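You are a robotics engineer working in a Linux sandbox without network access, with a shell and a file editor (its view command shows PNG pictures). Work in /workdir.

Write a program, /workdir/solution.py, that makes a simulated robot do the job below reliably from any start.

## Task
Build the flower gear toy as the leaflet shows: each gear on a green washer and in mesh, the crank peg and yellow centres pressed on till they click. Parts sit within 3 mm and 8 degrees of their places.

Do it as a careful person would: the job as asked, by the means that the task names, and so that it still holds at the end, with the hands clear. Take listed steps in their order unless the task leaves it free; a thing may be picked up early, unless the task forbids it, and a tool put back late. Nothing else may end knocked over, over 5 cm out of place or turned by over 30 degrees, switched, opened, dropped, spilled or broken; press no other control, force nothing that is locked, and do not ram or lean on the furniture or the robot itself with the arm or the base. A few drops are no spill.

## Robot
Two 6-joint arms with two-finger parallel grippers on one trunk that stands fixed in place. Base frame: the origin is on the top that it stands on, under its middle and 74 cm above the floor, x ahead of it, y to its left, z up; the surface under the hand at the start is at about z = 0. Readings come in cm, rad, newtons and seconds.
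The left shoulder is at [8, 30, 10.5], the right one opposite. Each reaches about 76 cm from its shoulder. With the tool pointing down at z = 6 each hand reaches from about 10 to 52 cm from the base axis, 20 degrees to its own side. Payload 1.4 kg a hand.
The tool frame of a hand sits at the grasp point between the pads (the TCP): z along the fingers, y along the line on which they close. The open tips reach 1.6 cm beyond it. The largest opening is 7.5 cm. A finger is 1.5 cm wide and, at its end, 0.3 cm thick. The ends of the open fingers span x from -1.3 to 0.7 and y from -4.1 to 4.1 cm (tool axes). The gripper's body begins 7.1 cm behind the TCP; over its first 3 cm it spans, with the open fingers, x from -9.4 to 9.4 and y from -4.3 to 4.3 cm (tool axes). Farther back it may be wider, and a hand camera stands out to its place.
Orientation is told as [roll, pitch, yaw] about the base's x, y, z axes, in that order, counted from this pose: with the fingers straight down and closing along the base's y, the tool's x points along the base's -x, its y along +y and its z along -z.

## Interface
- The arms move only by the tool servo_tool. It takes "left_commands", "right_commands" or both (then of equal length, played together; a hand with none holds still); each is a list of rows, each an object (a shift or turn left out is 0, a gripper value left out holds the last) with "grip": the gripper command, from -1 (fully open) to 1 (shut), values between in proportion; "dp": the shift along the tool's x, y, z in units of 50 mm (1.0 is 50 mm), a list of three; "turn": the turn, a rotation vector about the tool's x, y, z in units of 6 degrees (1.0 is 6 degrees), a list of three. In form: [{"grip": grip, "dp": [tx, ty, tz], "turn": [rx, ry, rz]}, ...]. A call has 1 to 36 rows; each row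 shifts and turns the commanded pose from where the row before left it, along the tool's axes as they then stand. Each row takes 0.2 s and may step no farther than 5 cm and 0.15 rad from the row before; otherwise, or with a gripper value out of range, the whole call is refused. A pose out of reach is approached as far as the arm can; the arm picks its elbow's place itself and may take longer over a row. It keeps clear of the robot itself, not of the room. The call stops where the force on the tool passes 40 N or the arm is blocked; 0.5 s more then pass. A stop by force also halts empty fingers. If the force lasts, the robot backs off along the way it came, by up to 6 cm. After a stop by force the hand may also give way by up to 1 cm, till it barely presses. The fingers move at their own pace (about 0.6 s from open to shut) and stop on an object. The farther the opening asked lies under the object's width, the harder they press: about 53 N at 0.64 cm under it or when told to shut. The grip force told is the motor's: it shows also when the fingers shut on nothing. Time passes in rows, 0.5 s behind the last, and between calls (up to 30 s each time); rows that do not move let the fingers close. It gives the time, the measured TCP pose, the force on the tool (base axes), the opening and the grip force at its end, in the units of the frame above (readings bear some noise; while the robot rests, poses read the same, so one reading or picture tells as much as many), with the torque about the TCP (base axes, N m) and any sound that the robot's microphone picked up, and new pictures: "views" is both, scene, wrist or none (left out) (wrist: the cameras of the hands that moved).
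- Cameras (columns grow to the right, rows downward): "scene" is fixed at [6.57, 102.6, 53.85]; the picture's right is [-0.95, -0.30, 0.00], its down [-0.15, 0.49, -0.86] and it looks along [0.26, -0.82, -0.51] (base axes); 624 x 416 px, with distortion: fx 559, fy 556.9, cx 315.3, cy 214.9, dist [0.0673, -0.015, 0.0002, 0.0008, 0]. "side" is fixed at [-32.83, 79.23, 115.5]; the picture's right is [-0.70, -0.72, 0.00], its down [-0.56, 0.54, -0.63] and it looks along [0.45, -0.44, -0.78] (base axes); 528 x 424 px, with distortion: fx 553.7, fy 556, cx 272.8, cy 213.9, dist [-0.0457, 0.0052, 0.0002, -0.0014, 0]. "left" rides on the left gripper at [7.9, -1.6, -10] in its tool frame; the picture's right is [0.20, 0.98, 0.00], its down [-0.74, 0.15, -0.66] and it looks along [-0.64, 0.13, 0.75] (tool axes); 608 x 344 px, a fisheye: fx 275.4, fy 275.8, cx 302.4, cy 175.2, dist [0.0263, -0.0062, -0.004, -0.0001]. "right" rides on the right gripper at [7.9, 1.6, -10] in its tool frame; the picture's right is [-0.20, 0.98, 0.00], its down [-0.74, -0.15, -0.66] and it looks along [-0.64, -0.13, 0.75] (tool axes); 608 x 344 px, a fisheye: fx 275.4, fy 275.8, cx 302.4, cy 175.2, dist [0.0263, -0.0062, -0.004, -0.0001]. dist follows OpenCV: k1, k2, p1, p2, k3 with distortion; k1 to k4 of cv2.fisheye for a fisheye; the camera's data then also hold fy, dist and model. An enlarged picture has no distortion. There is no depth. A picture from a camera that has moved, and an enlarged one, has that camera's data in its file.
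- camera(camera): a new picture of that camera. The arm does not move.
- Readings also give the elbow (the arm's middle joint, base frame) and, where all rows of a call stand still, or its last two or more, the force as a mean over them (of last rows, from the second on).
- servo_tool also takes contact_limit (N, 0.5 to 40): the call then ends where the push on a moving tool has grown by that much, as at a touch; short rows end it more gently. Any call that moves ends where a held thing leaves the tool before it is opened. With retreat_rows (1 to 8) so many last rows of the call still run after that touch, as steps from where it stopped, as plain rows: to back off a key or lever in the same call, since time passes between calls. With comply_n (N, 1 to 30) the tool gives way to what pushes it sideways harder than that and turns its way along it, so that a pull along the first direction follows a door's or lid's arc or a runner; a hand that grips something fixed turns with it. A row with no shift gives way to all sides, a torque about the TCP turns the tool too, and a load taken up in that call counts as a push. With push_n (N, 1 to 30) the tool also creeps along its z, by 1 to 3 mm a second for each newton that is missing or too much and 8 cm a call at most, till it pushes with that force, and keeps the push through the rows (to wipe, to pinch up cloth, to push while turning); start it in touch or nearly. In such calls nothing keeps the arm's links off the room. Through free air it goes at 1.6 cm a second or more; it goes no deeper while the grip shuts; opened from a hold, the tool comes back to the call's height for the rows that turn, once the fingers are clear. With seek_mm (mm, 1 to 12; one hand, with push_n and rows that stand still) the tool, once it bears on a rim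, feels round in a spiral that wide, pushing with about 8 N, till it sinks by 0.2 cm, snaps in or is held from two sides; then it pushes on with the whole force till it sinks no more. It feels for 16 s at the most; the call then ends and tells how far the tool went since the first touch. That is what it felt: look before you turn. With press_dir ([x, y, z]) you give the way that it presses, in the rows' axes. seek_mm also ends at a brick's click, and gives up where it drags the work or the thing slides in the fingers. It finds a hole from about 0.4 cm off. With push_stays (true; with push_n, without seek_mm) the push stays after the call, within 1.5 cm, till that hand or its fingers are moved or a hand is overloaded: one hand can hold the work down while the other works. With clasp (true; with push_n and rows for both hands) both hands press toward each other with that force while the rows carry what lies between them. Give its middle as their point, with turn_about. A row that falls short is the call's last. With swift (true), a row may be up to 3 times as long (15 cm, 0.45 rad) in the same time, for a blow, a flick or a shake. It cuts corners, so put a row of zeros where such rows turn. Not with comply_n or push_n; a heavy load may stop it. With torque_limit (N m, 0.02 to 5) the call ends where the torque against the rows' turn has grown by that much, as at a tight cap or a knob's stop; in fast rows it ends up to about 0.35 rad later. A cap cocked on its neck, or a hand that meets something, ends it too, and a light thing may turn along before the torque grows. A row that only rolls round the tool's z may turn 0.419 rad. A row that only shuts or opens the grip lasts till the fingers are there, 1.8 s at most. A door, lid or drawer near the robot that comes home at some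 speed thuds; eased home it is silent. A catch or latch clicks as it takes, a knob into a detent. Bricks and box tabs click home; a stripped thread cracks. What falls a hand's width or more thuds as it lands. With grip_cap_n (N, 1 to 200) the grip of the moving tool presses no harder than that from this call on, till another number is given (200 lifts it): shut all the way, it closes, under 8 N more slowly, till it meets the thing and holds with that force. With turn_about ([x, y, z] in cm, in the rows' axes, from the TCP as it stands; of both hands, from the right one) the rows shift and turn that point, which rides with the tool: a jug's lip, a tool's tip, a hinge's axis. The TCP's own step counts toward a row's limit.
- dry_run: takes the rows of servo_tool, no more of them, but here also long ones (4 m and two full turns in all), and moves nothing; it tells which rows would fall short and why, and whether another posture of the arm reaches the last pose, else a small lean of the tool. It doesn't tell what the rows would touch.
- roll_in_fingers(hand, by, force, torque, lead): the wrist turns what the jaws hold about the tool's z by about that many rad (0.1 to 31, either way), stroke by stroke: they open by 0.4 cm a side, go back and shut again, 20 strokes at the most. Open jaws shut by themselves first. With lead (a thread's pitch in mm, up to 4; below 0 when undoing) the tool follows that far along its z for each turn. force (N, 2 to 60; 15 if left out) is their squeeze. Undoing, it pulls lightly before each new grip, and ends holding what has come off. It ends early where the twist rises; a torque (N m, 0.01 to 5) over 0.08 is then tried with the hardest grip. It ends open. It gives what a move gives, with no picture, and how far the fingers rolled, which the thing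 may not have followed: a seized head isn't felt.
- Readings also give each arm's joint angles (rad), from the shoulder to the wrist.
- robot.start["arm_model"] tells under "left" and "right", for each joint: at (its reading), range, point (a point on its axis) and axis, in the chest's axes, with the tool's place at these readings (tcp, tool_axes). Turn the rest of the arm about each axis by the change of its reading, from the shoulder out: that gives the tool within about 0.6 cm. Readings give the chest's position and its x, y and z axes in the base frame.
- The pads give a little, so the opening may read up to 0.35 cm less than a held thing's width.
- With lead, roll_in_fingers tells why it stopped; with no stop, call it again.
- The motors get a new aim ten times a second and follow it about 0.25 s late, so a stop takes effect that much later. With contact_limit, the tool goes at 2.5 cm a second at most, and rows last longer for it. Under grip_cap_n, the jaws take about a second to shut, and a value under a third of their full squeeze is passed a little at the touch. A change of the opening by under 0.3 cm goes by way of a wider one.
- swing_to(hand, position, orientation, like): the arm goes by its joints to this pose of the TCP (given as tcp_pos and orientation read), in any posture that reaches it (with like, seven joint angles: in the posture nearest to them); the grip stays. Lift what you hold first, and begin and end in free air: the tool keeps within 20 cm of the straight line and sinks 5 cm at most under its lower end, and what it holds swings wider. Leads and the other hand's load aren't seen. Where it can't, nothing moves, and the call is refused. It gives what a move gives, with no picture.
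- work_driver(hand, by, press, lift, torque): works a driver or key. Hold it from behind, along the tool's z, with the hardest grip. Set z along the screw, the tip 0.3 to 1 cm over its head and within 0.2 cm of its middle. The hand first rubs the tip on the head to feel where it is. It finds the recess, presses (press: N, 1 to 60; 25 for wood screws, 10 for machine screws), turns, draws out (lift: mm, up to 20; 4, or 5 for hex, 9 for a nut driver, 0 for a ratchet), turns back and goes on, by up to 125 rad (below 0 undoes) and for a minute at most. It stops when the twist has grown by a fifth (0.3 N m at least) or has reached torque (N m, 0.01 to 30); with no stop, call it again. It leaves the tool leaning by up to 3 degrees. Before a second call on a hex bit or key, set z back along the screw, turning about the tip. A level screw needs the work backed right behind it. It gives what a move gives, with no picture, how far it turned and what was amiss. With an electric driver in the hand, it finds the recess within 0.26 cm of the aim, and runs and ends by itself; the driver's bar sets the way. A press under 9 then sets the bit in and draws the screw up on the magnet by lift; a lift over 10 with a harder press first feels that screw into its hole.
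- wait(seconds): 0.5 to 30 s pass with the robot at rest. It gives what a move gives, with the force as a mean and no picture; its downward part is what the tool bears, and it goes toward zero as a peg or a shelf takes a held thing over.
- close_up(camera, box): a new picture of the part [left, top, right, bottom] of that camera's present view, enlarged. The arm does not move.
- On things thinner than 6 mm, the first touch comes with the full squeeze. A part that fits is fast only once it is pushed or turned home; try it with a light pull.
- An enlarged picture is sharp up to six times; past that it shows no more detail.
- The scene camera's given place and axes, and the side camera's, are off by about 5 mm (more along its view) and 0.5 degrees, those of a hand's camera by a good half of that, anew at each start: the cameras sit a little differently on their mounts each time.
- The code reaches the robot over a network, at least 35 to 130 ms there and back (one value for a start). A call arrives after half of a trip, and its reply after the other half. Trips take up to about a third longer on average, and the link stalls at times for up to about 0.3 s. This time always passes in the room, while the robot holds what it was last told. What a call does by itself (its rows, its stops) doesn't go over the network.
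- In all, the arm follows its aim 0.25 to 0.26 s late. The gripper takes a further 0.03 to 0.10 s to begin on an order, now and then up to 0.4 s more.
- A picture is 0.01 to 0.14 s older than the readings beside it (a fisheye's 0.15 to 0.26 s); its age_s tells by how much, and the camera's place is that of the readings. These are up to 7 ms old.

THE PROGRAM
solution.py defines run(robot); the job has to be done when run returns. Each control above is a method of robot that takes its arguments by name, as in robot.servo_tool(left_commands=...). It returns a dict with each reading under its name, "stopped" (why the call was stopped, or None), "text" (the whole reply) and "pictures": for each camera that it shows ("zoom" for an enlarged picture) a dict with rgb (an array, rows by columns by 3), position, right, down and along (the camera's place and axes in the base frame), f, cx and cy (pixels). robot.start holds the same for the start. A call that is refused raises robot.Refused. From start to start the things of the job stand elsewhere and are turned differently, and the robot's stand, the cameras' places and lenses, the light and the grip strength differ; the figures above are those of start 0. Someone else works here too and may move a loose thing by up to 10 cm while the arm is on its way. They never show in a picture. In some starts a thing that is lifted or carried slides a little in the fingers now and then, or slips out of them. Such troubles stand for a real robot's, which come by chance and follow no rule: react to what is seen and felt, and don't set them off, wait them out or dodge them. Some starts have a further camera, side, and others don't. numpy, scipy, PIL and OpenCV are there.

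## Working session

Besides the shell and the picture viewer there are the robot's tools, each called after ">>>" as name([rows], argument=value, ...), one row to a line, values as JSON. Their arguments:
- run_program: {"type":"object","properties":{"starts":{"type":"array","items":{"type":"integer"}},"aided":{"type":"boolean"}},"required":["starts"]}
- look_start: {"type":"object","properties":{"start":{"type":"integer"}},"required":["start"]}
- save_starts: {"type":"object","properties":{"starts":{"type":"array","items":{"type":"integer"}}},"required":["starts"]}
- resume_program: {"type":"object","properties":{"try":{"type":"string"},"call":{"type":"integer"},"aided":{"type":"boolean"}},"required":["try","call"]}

Start 0 reads:
time_s: 0.0
left_tcp_pos: [39.68, 29.42, 11.56]
left_orientation: [-0.012, 0.012, 0.001]
left_wrist_force: [0.5, -0.2, 0.9]
left_torque: [0.02, 0.01, 0.01]
left_grip_width: 7.52
left_finger_force: 0.1
left_joint angles: [0.009, 0.436, 0.0, 1.33, 1.386, 1.559, 0.012]
left_elbow: [19.36, 29.95, 34.29]
right_tcp_pos: [39.81, -29.45, 12.08]
right_orientation: [0.014, 0.021, -0.004]
right_wrist_force: [0.1, 0.5, -0.2]
right_torque: [-0.02, -0.03, -0.02]
right_grip_width: 7.52
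right_finger_force: 0.0
right_joint angles: [0.009, 0.452, 0.0, 1.288, 1.421, 1.557, 0.012]
right_elbow: [19.51, -29.97, 34.11]
chest position: [-0.01, -0.03, 10.51]
chest axes: [[1.0, 0.0, 0.0], [0.0, 1.0, 0.0], [0.0, 0.0, 1.0]]
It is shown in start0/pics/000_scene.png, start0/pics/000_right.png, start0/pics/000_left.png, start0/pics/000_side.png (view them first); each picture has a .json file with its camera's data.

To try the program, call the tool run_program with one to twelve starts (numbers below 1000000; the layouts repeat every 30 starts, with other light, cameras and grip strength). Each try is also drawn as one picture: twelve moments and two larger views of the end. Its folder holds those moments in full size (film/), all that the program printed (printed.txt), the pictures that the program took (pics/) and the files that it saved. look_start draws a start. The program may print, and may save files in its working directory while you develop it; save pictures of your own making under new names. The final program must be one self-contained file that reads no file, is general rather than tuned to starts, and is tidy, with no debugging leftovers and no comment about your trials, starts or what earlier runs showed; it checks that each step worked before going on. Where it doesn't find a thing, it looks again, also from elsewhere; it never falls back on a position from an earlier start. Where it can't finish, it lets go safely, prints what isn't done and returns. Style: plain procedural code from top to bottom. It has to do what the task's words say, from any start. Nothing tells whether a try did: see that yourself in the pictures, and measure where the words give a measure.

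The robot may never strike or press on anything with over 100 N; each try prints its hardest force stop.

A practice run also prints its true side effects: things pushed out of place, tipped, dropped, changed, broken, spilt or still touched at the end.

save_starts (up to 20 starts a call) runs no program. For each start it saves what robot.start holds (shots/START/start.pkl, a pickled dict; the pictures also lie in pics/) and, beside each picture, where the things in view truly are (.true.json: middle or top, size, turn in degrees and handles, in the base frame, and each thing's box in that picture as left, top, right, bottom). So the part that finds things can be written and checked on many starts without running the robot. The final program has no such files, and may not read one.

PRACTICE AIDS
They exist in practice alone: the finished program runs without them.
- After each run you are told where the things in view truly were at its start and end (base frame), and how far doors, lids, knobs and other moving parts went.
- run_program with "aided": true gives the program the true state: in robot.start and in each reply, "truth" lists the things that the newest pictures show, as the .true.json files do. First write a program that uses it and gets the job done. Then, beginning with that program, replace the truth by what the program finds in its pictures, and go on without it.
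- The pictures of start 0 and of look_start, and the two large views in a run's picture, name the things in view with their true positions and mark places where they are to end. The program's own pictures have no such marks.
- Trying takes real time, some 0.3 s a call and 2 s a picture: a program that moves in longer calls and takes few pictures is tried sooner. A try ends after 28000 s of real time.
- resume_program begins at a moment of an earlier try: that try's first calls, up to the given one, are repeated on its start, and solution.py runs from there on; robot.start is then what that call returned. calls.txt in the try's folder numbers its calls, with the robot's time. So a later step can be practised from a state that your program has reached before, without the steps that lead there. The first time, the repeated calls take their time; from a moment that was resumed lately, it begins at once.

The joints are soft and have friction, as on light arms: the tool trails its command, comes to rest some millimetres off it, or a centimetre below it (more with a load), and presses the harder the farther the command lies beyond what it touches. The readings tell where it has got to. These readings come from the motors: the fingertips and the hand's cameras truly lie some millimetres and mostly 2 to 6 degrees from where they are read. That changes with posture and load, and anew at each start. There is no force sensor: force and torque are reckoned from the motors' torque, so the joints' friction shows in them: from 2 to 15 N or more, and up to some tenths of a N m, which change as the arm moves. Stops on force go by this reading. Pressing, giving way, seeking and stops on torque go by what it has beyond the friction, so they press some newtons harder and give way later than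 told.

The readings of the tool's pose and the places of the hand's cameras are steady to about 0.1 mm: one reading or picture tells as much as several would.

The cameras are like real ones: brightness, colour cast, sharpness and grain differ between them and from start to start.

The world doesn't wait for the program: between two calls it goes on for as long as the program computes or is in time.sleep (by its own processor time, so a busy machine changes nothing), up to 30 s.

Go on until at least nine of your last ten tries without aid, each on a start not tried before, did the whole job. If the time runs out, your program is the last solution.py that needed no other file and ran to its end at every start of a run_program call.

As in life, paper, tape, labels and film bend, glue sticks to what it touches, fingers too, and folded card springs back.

```bash
cd /workdir; ls -laR . | head -50; for f in start0/pics/*.json; do echo $f; cat $f; echo; done; nproc; free -g; python3 -c "import cv2, scipy, numpy; print(cv2.__version__, scipy.__version__, numpy.__version__)"
```

```text
.:
total 16
drwxr-xr-x  4 agent agent 4096 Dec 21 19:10 .
drwxr-xr-x 22 root  root  4096 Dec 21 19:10 ..
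drwxr-xr-x  2 agent agent 4096 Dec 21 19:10 pics
drwxr-xr-x  3 agent agent 4096 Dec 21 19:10 start0

./pics:
total 8
drwxr-xr-x 2 agent agent 4096 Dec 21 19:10 .
drwxr-xr-x 4 agent agent 4096 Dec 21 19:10 ..

./start0:
total 12
drwxr-xr-x 3 agent agent 4096 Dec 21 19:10 .
drwxr-xr-x 4 agent agent 4096 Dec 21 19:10 ..
drwxr-xr-x 2 agent agent 4096 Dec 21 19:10 pics

./start0/pics:
total 1196
drwxr-xr-x 2 agent agent   4096 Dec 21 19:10 .
drwxr-xr-x 3 agent agent   4096 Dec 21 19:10 ..
-rw-r--r-- 1 agent agent    272 Jan  1  1970 000_left.json
-rw-r--r-- 1 agent agent 267165 Jan  1  1970 000_left.png
-rw-r--r-- 1 agent agent    273 Jan  1  1970 000_right.json
-rw-r--r-- 1 agent agent 234594 Jan  1  1970 000_right.png
-rw-r--r-- 1 agent agent    270 Jan  1  1970 000_scene.json
-rw-r--r-- 1 agent agent 361406 Jan  1  1970 000_scene.png
-rw-r--r-- 1 agent agent    275 Jan  1  1970 000_side.json
-rw-r--r-- 1 agent agent 326969 Jan  1  1970 000_side.png
start0/pics/000_left.json
{"position": [31.74, 27.89, 21.72], "right": [-0.2051, 0.9787, -0.0088], "down": [0.7458, 0.1621, 0.6462], "along": [0.6338, 0.126, -0.7631], "f": 275.4, "cx": 302.4, "cy": 175.2, "fy": 275.8, "dist": [0.0263, -0.0062, -0.004, -0.0001], "model": "fisheye", "age_s": 0.206}
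start0/pics/000_right.json
{"position": [32.17, -27.94, 22.28], "right": [0.206, 0.9785, 0.0099], "down": [0.7509, -0.1646, 0.6396], "along": [0.6274, -0.1244, -0.7688], "f": 275.4, "cx": 302.4, "cy": 175.2, "fy": 275.8, "dist": [0.0263, -0.0062, -0.004, -0.0001], "model": "fisheye", "age_s": 0.203}
start0/pics/000_scene.json
{"position": [6.57, 102.6, 53.85], "right": [-0.9536, -0.301, 0.0], "down": [-0.155, 0.4909, -0.8573], "along": [0.2581, -0.8176, -0.5148], "f": 559.0, "cx": 315.3, "cy": 214.9, "fy": 556.9, "dist": [0.0673, -0.015, 0.0002, 0.0008, 0], "model": "radial", "age_s": 0.087}
start0/pics/000_side.json
{"position": [-32.83, 79.23, 115.5], "right": [-0.6966, -0.7174, 0.0], "down": [-0.5583, 0.5421, -0.628], "along": [0.4506, -0.4375, -0.7782], "f": 553.7, "cx": 272.8, "cy": 213.9, "fy": 556.0, "dist": [-0.0457, 0.0052, 0.0002, -0.0014, 0], "model": "radial", "age_s": 0.073}
2
               total        used        free      shared  buff/cache   available
Mem:               3           0           3           0           0           3
Swap:              0           0           0
4.12.0 1.16.1 2.3.5
```

View /workdir/start0/pics/000_scene.png

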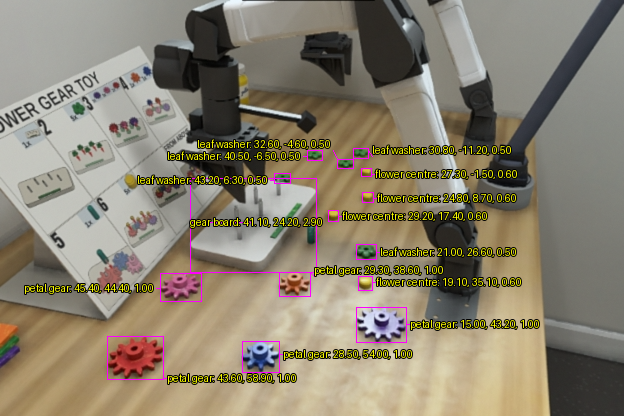

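View /workdir/start0/pics/000_right.png

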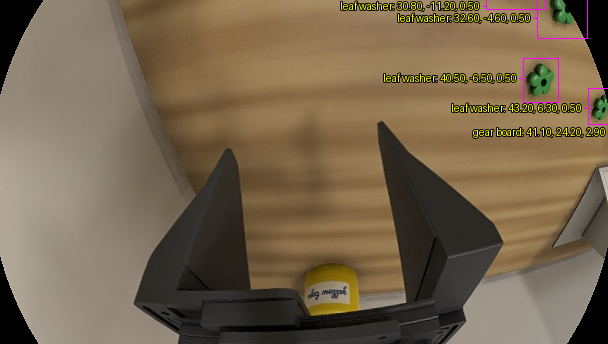

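View /workdir/start0/pics/000_left.png

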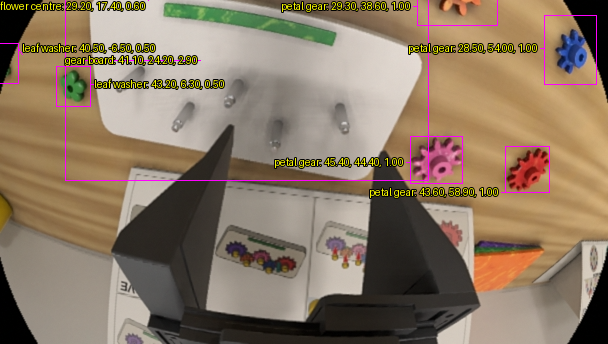

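View /workdir/start0/pics/000_side.png

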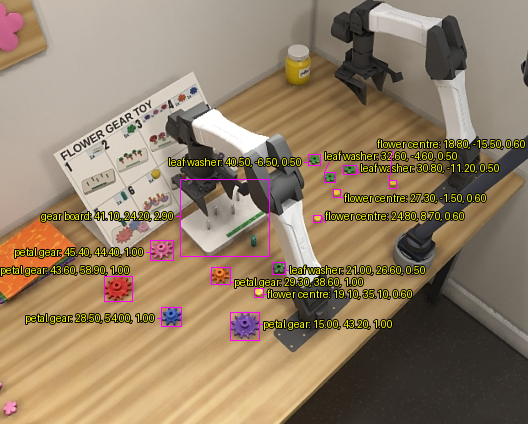

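>>> save_starts(starts=[0,1,2,3,4,5,6,7,8,9,10,11,12,13,14,15,16,17,18,19])

```text
shots/0: start.pkl, pics/000_scene.true.json, pics/000_right.true.json, pics/000_left.true.json, pics/000_side.true.json
shots/1: start.pkl, pics/000_scene.true.json, pics/000_right.true.json, pics/000_left.true.json, pics/000_side.true.json
shots/2: start.pkl, pics/000_scene.true.json, pics/000_right.true.json, pics/000_left.true.json, pics/000_side.true.json
shots/3: start.pkl, pics/000_scene.true.json, pics/000_right.true.json, pics/000_left.true.json, pics/000_side.true.json
shots/4: start.pkl, pics/000_scene.true.json, pics/000_right.true.json, pics/000_left.true.json, pics/000_side.true.json
shots/5: start.pkl, pics/000_scene.true.json, pics/000_right.true.json, pics/000_left.true.json, pics/000_side.true.json
shots/6: start.pkl, pics/000_scene.true.json, pics/000_right.true.json, pics/000_left.true.json, pics/000_side.true.json
shots/7: start.pkl, pics/000_scene.true.json, pics/000_right.true.json, pics/000_left.true.json, pics/000_side.true.json
shots/8: start.pkl, pics/000_scene.true.json, pics/000_right.true.json, pics/000_left.true.json, pics/000_side.true.json
shots/9: start.pkl, pics/000_scene.true.json, pics/000_right.true.json, pics/000_left.true.json, pics/000_side.true.json
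shots/10: start.pkl, pics/000_scene.true.json, pics/000_right.true.json, pics/000_left.true.json, pics/000_side.true.json
shots/11: start.pkl, pics/000_scene.true.json, pics/000_right.true.json, pics/000_left.true.json, pics/000_side.true.json
shots/12: start.pkl, pics/000_scene.true.json, pics/000_right.true.json, pics/000_left.true.json, pics/000_side.true.json
shots/13: start.pkl, pics/000_scene.true.json, pics/000_right.true.json, pics/000_left.true.json, pics/000_side.true.json
shots/14: start.pkl, pics/000_scene.true.json, pics/000_right.true.json, pics/000_left.true.json, pics/000_side.true.json
shots/15: start.pkl, pics/000_scene.true.json, pics/000_right.true.json, pics/000_left.true.json, pics/000_side.true.json
shots/16: start.pkl, pics/000_scene.true.json, pics/000_right.true.json, pics/000_left.true.json, pics/000_side.true.json
shots/17: start.pkl, pics/000_scene.true.json, pics/000_right.true.json, pics/000_left.true.json, pics/000_side.true.json
shots/18: start.pkl, pics/000_scene.true.json, pics/000_right.true.json, pics/000_left.true.json, pics/000_side.true.json
shots/19: start.pkl, pics/000_scene.true.json, pics/000_right.true.json, pics/000_left.true.json, pics/000_side.true.json
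```

```bash
cd /workdir; ls -R shots/0; cat shots/0/pics/000_scene.true.json; echo; cat shots/0/pics/000_left.true.json; python3 -c "
import pickle
s=pickle.load(open('shots/0/start.pkl','rb'))
for k,v in s.items():
    if k=='pictures':
        for c,p in v.items(): print(c,{a:(b.shape if a=='rgb' else b) for a,b in p.items()})
    else: print(k,repr(v))
"
```

```text
shots/0:
pics
start.pkl

shots/0/pics:
000_left.json
000_left.png
000_left.true.json
000_right.json
000_right.png
000_right.true.json
000_scene.json
000_scene.png
000_scene.true.json
000_side.json
000_side.png
000_side.true.json
{"time_s": 0.0, "things": [{"name": "gear board", "centre": [41.1, 24.2, 2.9], "size": [26.0, 13.2, 5.8], "yaw": -93.0, "tilt": 0, "foot_top_z": [0.0, 5.8], "box": [190, 178, 316, 272]}, {"name": "leaf washer", "centre": [21.0, 26.6, 0.5], "size": [3.3, 3.4, 0.9], "yaw": -40.0, "tilt": 0, "foot_top_z": [0.0, 0.9], "box": [356, 244, 376, 259]}, {"name": "petal gear", "centre": [43.6, 58.9, 1.0], "size": [6.7, 6.7, 1.9], "yaw": 12.0, "tilt": 0, "foot_top_z": [0.0, 1.9], "box": [107, 336, 163, 379]}, {"name": "leaf washer", "centre": [30.8, -11.2, 0.5], "size": [3.3, 3.4, 0.9], "yaw": -160.0, "tilt": 0, "foot_top_z": [0.0, 0.9], "box": [353, 148, 368, 158]}, {"name": "petal gear", "centre": [28.5, 54.0, 1.0], "size": [4.7, 4.7, 1.9], "yaw": -111.0, "tilt": 0, "foot_top_z": [0.0, 1.9], "box": [242, 341, 279, 372]}, {"name": "leaf washer", "centre": [43.2, 6.3, 0.5], "size": [3.3, 3.4, 0.9], "yaw": 22.0, "tilt": 0, "foot_top_z": [0.0, 0.9], "box": [274, 173, 290, 183]}, {"name": "petal gear", "centre": [45.4, 44.4, 1.0], "size": [5.7, 5.5, 1.9], "yaw": -40.0, "tilt": 0, "foot_top_z": [0.0, 1.9], "box": [160, 273, 201, 301]}, {"name": "leaf washer", "centre": [32.6, -4.6, 0.5], "size":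 [3.3, 3.4, 0.9], "yaw": 109.0, "tilt": 0, "foot_top_z": [0.0, 0.9], "box": [337, 159, 353, 168]}, {"name": "petal gear", "centre": [29.3, 38.6, 1.0], "size": [4.7, 4.7, 1.9], "yaw": 167.0, "tilt": 0, "foot_top_z": [0.0, 1.9], "box": [279, 272, 310, 296]}, {"name": "leaf washer", "centre": [40.5, -6.5, 0.5], "size": [3.3, 3.4, 0.9], "yaw": 49.0, "tilt": 0, "foot_top_z": [0.0, 0.9], "box": [307, 150, 322, 160]}, {"name": "petal gear", "centre": [15.0, 43.2, 1.0], "size": [6.7, 6.7, 1.9], "yaw": 122.0, "tilt": 0, "foot_top_z": [0.0, 1.9], "box": [356, 307, 406, 342]}, {"name": "flower centre", "centre": [24.8, 8.7, 0.6], "size": [2.0, 2.0, 1.2], "yaw": -1.0, "tilt": 0, "foot_top_z": [0.0, 1.2], "box": [362, 192, 373, 202]}, {"name": "flower centre", "centre": [27.3, -1.5, 0.6], "size": [2.0, 2.0, 1.2], "yaw": -115.0, "tilt": 0, "foot_top_z": [0.0, 1.2], "box": [361, 168, 371, 176]}, {"name": "flower centre", "centre": [18.8, -15.5, 0.6], "size": [2.0, 2.0, 1.2], "yaw": 110.0, "tilt": 0, "foot_top_z": [0.0, 1.2]}, {"name": "flower centre", "centre": [19.1, 35.1, 0.6], "size": [2.0, 2.0, 1.2], "yaw": -133.0, "tilt": 0, "foot_top_z": [0.0, 1.2], "box": [358, 276, 372, 290]}, {"name": "flower centre", "centre": [29.2, 17.4, 0.6], "size": [2.0, 2.0, 1.2], "yaw": -2.0, "tilt": 0, "foot_top_z": [0.0, 1.2], "box": [328, 210, 338, 221]}]}
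{"time_s": 0.0, "things": [{"name": "gear board", "centre": [41.1, 24.2, 2.9], "size": [26.0, 13.2, 5.8], "yaw": -93.0, "tilt": 0, "foot_top_z": [0.0, 5.8], "box": [65, -32, 428, 180]}, {"name": "leaf washer", "centre": [21.0, 26.6, 0.5], "size": [3.3, 3.4, 0.9], "yaw": -40.0, "tilt": 0, "foot_top_z": [0.0, 0.9]}, {"name": "petal gear", "centre": [43.6, 58.9, 1.0], "size": [6.7, 6.7, 1.9], "yaw": 12.0, "tilt": 0, "foot_top_z": [0.0, 1.9], "box": [505, 146, 549, 192]}, {"name": "leaf washer", "centre": [30.8, -11.2, 0.5], "size": [3.3, 3.4, 0.9], "yaw": -160.0, "tilt": 0, "foot_top_z": [0.0, 0.9]}, {"name": "petal gear", "centre": [28.5, 54.0, 1.0], "size": [4.7, 4.7, 1.9], "yaw": -111.0, "tilt": 0, "foot_top_z": [0.0, 1.9], "box": [544, 15, 596, 84]}, {"name": "leaf washer", "centre": [43.2, 6.3, 0.5], "size": [3.3, 3.4, 0.9], "yaw": 22.0, "tilt": 0, "foot_top_z": [0.0, 0.9], "box": [56, 66, 90, 106]}, {"name": "petal gear", "centre": [45.4, 44.4, 1.0], "size": [5.7, 5.5, 1.9], "yaw": -40.0, "tilt": 0, "foot_top_z": [0.0, 1.9], "box": [410, 136, 462, 183]}, {"name": "leaf washer", "centre": [32.6, -4.6, 0.5], "size": [3.3, 3.4, 0.9], "yaw": 109.0, "tilt": 0, "foot_top_z": [0.0, 0.9]}, {"name": "petal gear", "centre": [29.3, 38.6, 1.0], "size": [4.7, 4.7, 1.9], "yaw": 167.0, "tilt": 0, "foot_top_z": [0.0, 1.9], "box": [417, -53, 497, 25]}, {"name": "leaf washer", "centre": [40.5, -6.5, 0.5], "size": [3.3, 3.4, 0.9], "yaw": 49.0, "tilt": 0, "foot_top_z": [0.0, 0.9], "box": [-6, 43, 18, 83]}, {"name": "petal gear", "centre": [15.0, 43.2, 1.0], "size": [6.7, 6.7, 1.9], "yaw": 122.0, "tilt": 0, "foot_top_z": [0.0, 1.9]}, {"name": "flower centre", "centre": [24.8, 8.7, 0.6], "size": [2.0, 2.0, 1.2], "yaw": -1.0, "tilt": 0, "foot_top_z": [0.0, 1.2]}, {"name": "flower centre", "centre":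 [27.3, -1.5, 0.6], "size": [2.0, 2.0, 1.2], "yaw": -115.0, "tilt": 0, "foot_top_z": [0.0, 1.2]}, {"name": "flower centre", "centre": [18.8, -15.5, 0.6], "size": [2.0, 2.0, 1.2], "yaw": 110.0, "tilt": 0, "foot_top_z": [0.0, 1.2]}, {"name": "flower centre", "centre": [19.1, 35.1, 0.6], "size": [2.0, 2.0, 1.2], "yaw": -133.0, "tilt": 0, "foot_top_z": [0.0, 1.2]}, {"name": "flower centre", "centre": [29.2, 17.4, 0.6], "size": [2.0, 2.0, 1.2], "yaw": -2.0, "tilt": 0, "foot_top_z": [0.0, 1.2], "box": [146, -92, 192, -53]}]}stopped None
text 'time_s: 0.0\nleft_tcp_pos: [39.68, 29.42, 11.56]\nleft_orientation: [-0.012, 0.012, 0.001]\nleft_wrist_force: [0.5, -0.2, 0.9]\nleft_torque: [0.02, 0.01, 0.01]\nleft_grip_width: 7.52\nleft_finger_force: 0.1\nleft_joint angles: [0.009, 0.436, 0.0, 1.33, 1.386, 1.559, 0.012]\nleft_elbow: [19.36, 29.95, 34.29]\nright_tcp_pos: [39.81, -29.45, 12.08]\nright_orientation: [0.014, 0.021, -0.004]\nright_wrist_force: [0.1, 0.5, -0.2]\nright_torque: [-0.02, -0.03, -0.02]\nright_grip_width: 7.52\nright_finger_force: 0.0\nright_joint angles: [0.009, 0.452, 0.0, 1.288, 1.421, 1.557, 0.012]\nright_elbow: [19.51, -29.97, 34.11]\nchest position: [-0.01, -0.03, 10.51]\nchest axes: [[1.0, 0.0, 0.0], [0.0, 1.0, 0.0], [0.0, 0.0, 1.0]]'
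time_s 0.0
left_tcp_pos [39.68, 29.42, 11.56]
left_orientation [-0.012, 0.012, 0.001]
left_wrist_force [0.5, -0.2, 0.9]
left_torque [0.02, 0.01, 0.01]
left_grip_width 7.52
left_finger_force 0.1
left_joint angles [0.009, 0.436, 0.0, 1.33, 1.386, 1.559, 0.012]
left_elbow [19.36, 29.95, 34.29]
right_tcp_pos [39.81, -29.45, 12.08]
right_orientation [0.014, 0.021, -0.004]
right_wrist_force [0.1, 0.5, -0.2]
right_torque [-0.02, -0.03, -0.02]
right_grip_width 7.52
right_finger_force 0.0
right_joint angles [0.009, 0.452, 0.0, 1.288, 1.421, 1.557, 0.012]
right_elbow [19.51, -29.97, 34.11]
chest position [-0.01, -0.03, 10.51]
chest axes [[1.0, 0.0, 0.0], [0.0, 1.0, 0.0], [0.0, 0.0, 1.0]]
scene {'position': array([  6.57, 102.6 ,  53.85]), 'right': array([-0.9536, -0.301 ,  0.    ]), 'down': array([-0.155 ,  0.4909, -0.8573]), 'along': array([ 0.2581, -0.8176, -0.5148]), 'f': 559.0, 'cx': 315.3, 'cy': 214.9, 'fy': 556.9, 'dist': array([ 0.0673, -0.015 ,  0.0002,  0.0008,  0.    ]), 'model': 'radial', 'age_s': 0.087, 'rgb': (416, 624, 3)}
right {'position': array([ 32.17, -27.94,  22.28]), 'right': array([0.206 , 0.9785, 0.0099]), 'down': array([ 0.7509, -0.1646,  0.6396]), 'along': array([ 0.6274, -0.1244, -0.7688]), 'f': 275.4, 'cx': 302.4, 'cy': 175.2, 'fy': 275.8, 'dist': array([ 0.0263, -0.0062, -0.004 , -0.0001]), 'model': 'fisheye', 'age_s': 0.203, 'rgb': (344, 608, 3)}
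left {'position': array([31.74, 27.89, 21.72]), 'right': array([-0.2051,  0.9787, -0.0088]), 'down': array([0.7458, 0.1621, 0.6462]), 'along': array([ 0.6338,  0.126 , -0.7631]), 'f': 275.4, 'cx': 302.4, 'cy': 175.2, 'fy': 275.8, 'dist': array([ 0.0263, -0.0062, -0.004 , -0.0001]), 'model': 'fisheye', 'age_s': 0.206, 'rgb': (344, 608, 3)}
side {'position': array([-32.83,  79.23, 115.5 ]), 'right': array([-0.6966, -0.7174,  0.    ]), 'down': array([-0.5583,  0.5421, -0.628 ]), 'along': array([ 0.4506, -0.4375, -0.7782]), 'f': 553.7, 'cx': 272.8, 'cy': 213.9, 'fy': 556.0, 'dist': array([-0.0457,  0.0052,  0.0002, -0.0014,  0.    ]), 'model': 'radial', 'age_s': 0.073, 'rgb': (424, 528, 3)}
arm_model {'left': {'at': [0.00942, 0.4372, 0.0, 1.33029, 1.38649, 1.55823, 0.01169], 'range': [[-2.58309, 3.01942], [-1.53589, 2.05949], [0.0, 0.0], [0.03491, 3.05433], [-1.53589, 1.53589], [0.03491, 3.10669], [-2.05949, 2.05949]], 'point': [[6.0, 30.0, -4.09], [8.0, 29.98, 0.0], [8.0, 29.98, 0.0], [19.18, 29.87, 23.92], [44.37, 29.64, 25.02], [48.23, 29.6, 17.57], [44.24, 29.6, 14.09]], 'axis': [[0.0, 0.0, -1.0], [0.0094, 1.0, 0.0], [0.0, 0.0, 0.0], [0.0094, 1.0, 0.0], [0.0094, 1.0, 0.0], [0.9999, -0.0094, -0.0122], [0.0123, 0.0124, 0.9998]], 'slides': [False, False, False, False, False, False, False], 'tcp': [39.68, 29.42, 1.05], 'tool_axes': [[-0.9999, -0.0023, 0.0124], [-0.0024, 0.9999, -0.0124], [-0.0123, -0.0124, -0.9998]]}, 'right': {'at': [0.00855, 0.45274, 0.0, 1.28788, 1.4214, 1.55753, 0.01152], 'range': [[-2.58309, 3.01942], [-1.53589, 2.05949], [0.0, 0.0], [0.03491, 3.05433], [-1.53589, 1.53589], [0.03491, 3.10669], [-2.05949, 2.05949]], 'point': [[6.0, -30.0, -4.09], [8.0, -29.98, 0.0], [8.0, -29.98, 0.0], [19.55, -29.88, 23.74], [44.71, -29.67, 25.52], [48.51, -29.64, 18.04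], [44.48, -29.63, 14.59]], 'axis': [[0.0, 0.0, 1.0], [-0.0085, 1.0, 0.0], [0.0, 0.0, 0.0], [-0.0085, 1.0, 0.0], [-0.0085, 1.0, 0.0], [-0.9998, -0.0085, 0.0204], [-0.0205, 0.0132, -0.9997]], 'slides': [False, False, False, False, False, False, False], 'tcp': [39.82, -29.44, 1.58], 'tool_axes': [[-0.9998, 0.0031, 0.0206], [0.0034, 0.9999, 0.0131], [-0.0205, 0.0132, -0.9997]]}}
```

>>> save_starts(starts=[20,21,22,23,24,25,26,27,28,29])

```text
shots/20: start.pkl, pics/000_scene.true.json, pics/000_right.true.json, pics/000_left.true.json, pics/000_side.true.json
shots/21: start.pkl, pics/000_scene.true.json, pics/000_right.true.json, pics/000_left.true.json, pics/000_side.true.json
shots/22: start.pkl, pics/000_scene.true.json, pics/000_right.true.json, pics/000_left.true.json, pics/000_side.true.json
shots/23: start.pkl, pics/000_scene.true.json, pics/000_right.true.json, pics/000_left.true.json, pics/000_side.true.json
shots/24: start.pkl, pics/000_scene.true.json, pics/000_right.true.json, pics/000_left.true.json, pics/000_side.true.json
shots/25: start.pkl, pics/000_scene.true.json, pics/000_right.true.json, pics/000_left.true.json, pics/000_side.true.json
shots/26: start.pkl, pics/000_scene.true.json, pics/000_right.true.json, pics/000_left.true.json, pics/000_side.true.json
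shots/27: start.pkl, pics/000_scene.true.json, pics/000_right.true.json, pics/000_left.true.json, pics/000_side.true.json
shots/28: start.pkl, pics/000_scene.true.json, pics/000_right.true.json, pics/000_left.true.json, pics/000_side.true.json
shots/29: start.pkl, pics/000_scene.true.json, pics/000_right.true.json, pics/000_left.true.json, pics/000_side.true.json
```

```bash
cd /workdir; mkdir -p tmp; cat > tmp/mont.py <<'E'
import pickle,cv2,numpy as np,sys
def sheet(starts,cam,name,cols=3):
    ims=[]
    for s in starts:
        d=pickle.load(open(f'shots/{s}/start.pkl','rb'))
        if cam in d['pictures']:
            im=d['pictures'][cam]['rgb'][:,:,::-1].copy()
        else: im=np.zeros((100,100,3),np.uint8)
        c=np.zeros((430,640,3),np.uint8); h,w=im.shape[:2]; c[:min(h,430),:min(w,640)]=im[:430,:640]
        cv2.putText(c,f'{s} {w}x{h}',(5,20),0,0.7,(0,0,255),2); ims.append(c)
    while len(ims)%cols: ims.append(np.zeros_like(ims[0]))
    cv2.imwrite(name,np.vstack([np.hstack(ims[i:i+cols]) for i in range(0,len(ims),cols)]))
sheet(range(0,9),'scene','tmp/s0.png')
sheet(range(9,18),'scene','tmp/s1.png')
E
python3 tmp/mont.py
```

```text
(no output)
```

View /workdir/tmp/s0.png

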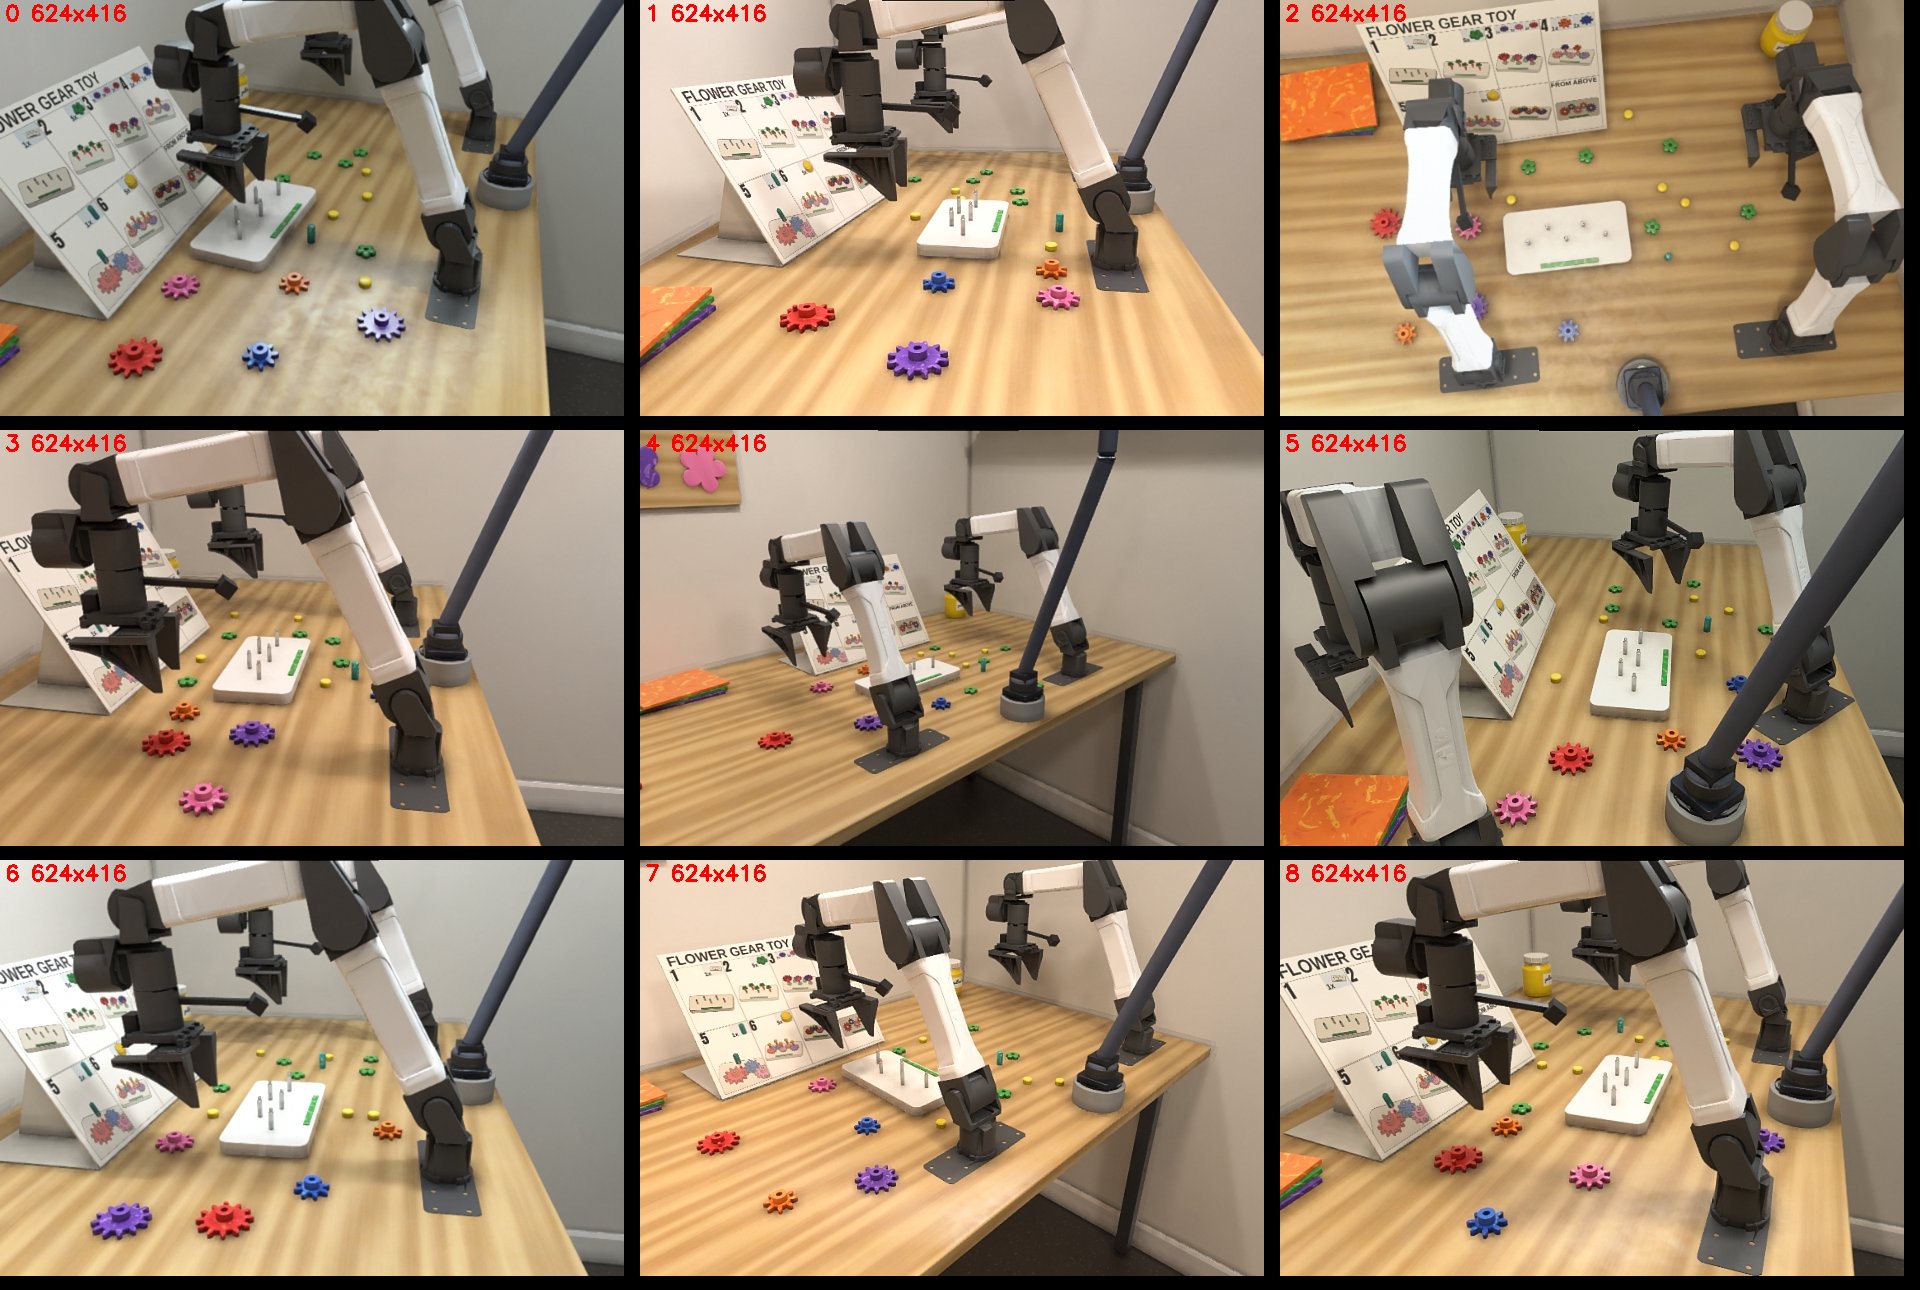

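```bash
cd /workdir; cat > tmp/lay.py <<'E'
import json,glob,pickle,numpy as np,cv2
names=set()
W=np.full((6*300,5*400,3),255,np.uint8)
for s in range(30):
    T={}
    for f in glob.glob(f'shots/{s}/pics/*.true.json'):
        for t in json.load(open(f))['things']:
            T[(t['name'],tuple(t['centre']))]=t
    d=pickle.load(open(f'shots/{s}/start.pkl','rb'))
    b=[t for t in T.values() if t['name']=='gear board'][0]
    from collections import Counter
    print(s,b['centre'],b['yaw'],b['size'],dict(Counter(t['name'] for t in T.values())),list(d['pictures']),d['left_tcp_pos'],d['right_tcp_pos'])
    ox,oy=(s%5)*400,(s//5)*300
    P=lambda x,y:(int(ox+230-y*3),int(oy+260-x*3))
    cv2.rectangle(W,(ox,oy),(ox+399,oy+299),(0,0,0),1)
    cv2.putText(W,str(s),(ox+5,oy+20),0,.7,(0,0,0),2)
    for y in (30,-30): cv2.circle(W,P(6,y),12,(90,90,90),2)
    for t in T.values():
        c=t['centre']
        col={'leaf washer':(0,160,0),'petal gear':(0,0,255),'flower centre':(0,200,255)}.get(t['name'],(0,0,0))
        if t['name']=='gear board':
            a=np.radians(t['yaw']);R=np.array([[np.cos(a),-np.sin(a)],[np.sin(a),np.cos(a)]])
            pts=[P(*(R@np.array([i*13,j*6.6])+c[:2])) for i,j in((1,1),(1,-1),(-1,-1),(-1,1))]
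            cv2.polylines(W,[np.array(pts)],True,col,1)
        else: cv2.circle(W,P(*c[:2]),int(t['size'][0]*1.5),col,-1)
cv2.imwrite('tmp/lay.png',W)
E
python3 tmp/lay.py
```

```text
0 [41.1, 24.2, 2.9] -93.0 [26.0, 13.2, 5.8] {'gear board': 1, 'leaf washer': 5, 'petal gear': 5, 'flower centre': 5} ['scene', 'right', 'left', 'side'] [39.68, 29.42, 11.56] [39.81, -29.45, 12.08]
1 [30.2, 18.3, 2.9] -91.0 [26.0, 13.2, 5.8] {'gear board': 1, 'leaf washer': 5, 'petal gear': 5, 'flower centre': 5} ['scene', 'right', 'left', 'side'] [39.78, 29.43, 11.49] [39.83, -29.45, 12.05]
2 [30.9, 11.8, 2.9] -90.0 [26.0, 13.2, 5.8] {'gear board': 1, 'leaf washer': 5, 'petal gear': 5, 'flower centre': 5} ['scene', 'right', 'left', 'side'] [39.94, 29.45, 10.54] [39.81, -29.45, 12.16]
3 [31.8, 2.6, 2.9] -91.0 [26.0, 13.2, 5.8] {'gear board': 1, 'leaf washer': 5, 'petal gear': 5, 'flower centre': 5} ['scene', 'right', 'left', 'side'] [39.77, 29.46, 11.59] [39.95, -29.47, 12.09]
4 [32.0, 6.0, 2.9] -90.0 [26.0, 13.2, 5.8] {'gear board': 1, 'leaf washer': 5, 'petal gear': 5, 'flower centre': 5} ['scene', 'right', 'left', 'side'] [39.78, 29.53, 11.5] [39.86, -29.5, 12.05]
5 [31.1, -14.7, 2.9] -45.0 [26.0, 13.2, 5.8] {'gear board': 1, 'leaf washer': 5, 'petal gear': 5, 'flower centre': 5} ['scene', 'right', 'left', 'side'] [30.4, 29.5, 13.91] [39.79, -29.5, 12.08]
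6 [32.0, 16.0, 2.9] -90.0 [26.0, 13.2, 5.8] {'gear board': 1, 'leaf washer': 5, 'petal gear': 5, 'flower centre': 5} ['scene', 'right', 'left', 'side'] [39.85, 29.47, 10.82] [39.77, -29.55, 12.06]
7 [33.8, 23.4, 2.9] -2.0 [26.0, 13.2, 5.8] {'gear board': 1, 'leaf washer': 5, 'petal gear': 5, 'flower centre': 5} ['scene', 'right', 'left', 'side'] [39.93, 29.47, 11.55] [39.9, -29.49, 12.09]
8 [28.9, 3.8, 2.9] -87.0 [26.0, 13.2, 5.8] {'gear board': 1, 'leaf washer': 5, 'petal gear': 5, 'flower centre': 5} ['scene', 'right', 'left', 'side'] [39.66, 29.51, 11.58] [39.77, -29.45, 12.12]
9 [32.0, 6.0, 2.9] -90.0 [26.0, 13.2, 5.8] {'gear board': 1, 'leaf washer': 5, 'petal gear': 5, 'flower centre': 4, 'crank peg': 1} ['scene', 'right', 'left', 'side'] [39.76, 29.48, 12.51] [39.45, -29.51, 12.59]
10 [22.0, 1.0, 2.9] -90.0 [26.0, 13.2, 5.8] {'gear board': 1, 'leaf washer': 5, 'petal gear': 5, 'flower centre': 5} ['scene', 'right', 'left', 'side'] [39.68, 29.45, 11.55] [39.89, -29.49, 12.1]
11 [32.6, -5.5, 2.9] -86.0 [26.0, 13.2, 5.8] {'gear board': 1, 'leaf washer': 5, 'petal gear': 5, 'flower centre': 5} ['scene', 'right', 'left', 'side'] [39.77, 29.44, 12.73] [39.86, -29.52, 12.1]
12 [33.3, -1.5, 2.9] -93.0 [26.0, 13.2, 5.8] {'gear board': 1, 'leaf washer': 5, 'petal gear': 5, 'flower centre': 5} ['scene', 'right', 'left', 'side'] [39.95, 29.4, 11.11] [39.82, -29.5, 12.09]
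13 [23.1, 1.7, 2.9] -170.0 [26.0, 13.2, 5.8] {'gear board': 1, 'leaf washer': 5, 'petal gear': 5, 'flower centre': 5} ['scene', 'right', 'left', 'side'] [39.86, 29.49, 11.61] [39.85, -29.48, 12.04]
14 [31.4, -6.6, 2.9] -93.0 [26.0, 13.2, 5.8] {'gear board': 1, 'leaf washer': 5, 'petal gear': 5, 'flower centre': 5} ['scene', 'right', 'left', 'side'] [39.91, 29.41, 12.38] [39.63, -29.51, 12.83]
15 [30.8, -1.1, 2.9] -89.0 [26.0, 13.2, 5.8] {'gear board': 1, 'leaf washer': 5, 'petal gear': 5, 'flower centre': 5} ['scene', 'right', 'left', 'side'] [39.77, 29.45, 11.65] [39.94, -29.42, 12.12]
16 [25.8, 10.5, 2.9] -90.0 [26.0, 13.2, 5.8] {'gear board': 1, 'leaf washer': 5, 'petal gear': 5, 'flower centre': 5} ['scene', 'right', 'left', 'side'] [39.83, 29.47, 11.61] [39.84, -29.5, 12.1]
17 [35.2, 22.6, 2.9] 92.0 [26.0, 13.2, 5.8] {'gear board': 1, 'leaf washer': 5, 'petal gear': 5, 'flower centre': 5} ['scene', 'right', 'left', 'side'] [39.98, 29.4, 10.93] [39.87, -29.49, 12.07]
18 [33.4, 26.8, 2.9] -92.0 [26.0, 13.2, 5.8] {'gear board': 1, 'leaf washer': 5, 'petal gear': 5, 'flower centre': 5} ['scene', 'right', 'left', 'side'] [39.72, 29.48, 12.76] [39.9, -29.57, 12.09]
19 [24.9, 7.5, 2.9] -140.0 [26.0, 13.2, 5.8] {'gear board': 1, 'leaf washer': 5, 'petal gear': 5, 'flower centre': 5} ['scene', 'right', 'left', 'side'] [39.7, 29.44, 12.28] [30.16, -29.56, 12.78]
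20 [27.8, -10.0, 2.9] -89.0 [26.0, 13.2, 5.8] {'gear board': 1, 'leaf washer': 5, 'petal gear': 5, 'flower centre': 5} ['scene', 'right', 'left', 'side'] [39.14, 29.44, 11.88] [39.88, -29.47, 12.04]
21 [32.5, 1.5, 2.9] -86.0 [26.0, 13.2, 5.8] {'gear board': 1, 'leaf washer': 5, 'petal gear': 5, 'flower centre': 5} ['scene', 'right', 'left', 'side'] [39.54, 29.38, 12.14] [39.82, -29.44, 12.06]
22 [31.0, 8.6, 2.9] -86.0 [26.0, 13.2, 5.8] {'gear board': 1, 'leaf washer': 5, 'petal gear': 5, 'flower centre': 5} ['scene', 'right', 'left', 'side'] [39.89, 29.45, 12.6] [39.46, -29.51, 12.74]
23 [34.7, 22.1, 2.9] 0.0 [26.0, 13.2, 5.8] {'gear board': 1, 'leaf washer': 5, 'petal gear': 5, 'flower centre': 5} ['scene', 'right', 'left', 'side'] [39.66, 29.48, 11.59] [39.79, -29.42, 12.17]
24 [32.0, 11.0, 2.9] -90.0 [26.0, 13.2, 5.8] {'gear board': 1, 'leaf washer': 5, 'petal gear': 5, 'flower centre': 5} ['scene', 'right', 'left', 'side'] [39.79, 29.48, 11.54] [39.85, -29.47, 12.01]
25 [32.0, 16.0, 2.9] -90.0 [26.0, 13.2, 5.8] {'gear board': 1, 'leaf washer': 5, 'petal gear': 5, 'flower centre': 5} ['scene', 'right', 'left', 'side'] [39.86, 29.47, 11.57] [39.84, -29.49, 12.08]
26 [30.1, -15.5, 2.9] -92.0 [26.0, 13.2, 5.8] {'gear board': 1, 'leaf washer': 5, 'petal gear': 5, 'flower centre': 5} ['scene', 'right', 'left', 'side'] [39.93, 29.5, 10.48] [39.76, -29.49, 12.11]
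27 [32.0, 26.0, 2.9] -90.0 [26.0, 13.2, 5.8] {'gear board': 1, 'leaf washer': 5, 'petal gear': 5, 'flower centre': 5} ['scene', 'right', 'left', 'side'] [39.77, 29.54, 10.93] [39.98, -29.51, 12.47]
28 [32.0, 16.0, 2.9] -90.0 [26.0, 13.2, 5.8] {'gear board': 1, 'leaf washer': 5, 'petal gear': 5, 'flower centre': 5} ['scene', 'right', 'left', 'side'] [39.9, 29.45, 11.52] [39.81, -29.48, 12.13]
29 [25.8, -6.0, 2.9] 178.0 [26.0, 13.2, 5.8] {'gear board': 1, 'leaf washer': 5, 'petal gear': 5, 'flower centre': 5} ['scene', 'right', 'left', 'side'] [39.83, 29.45, 11.68] [39.82, -29.5, 12.11]
```

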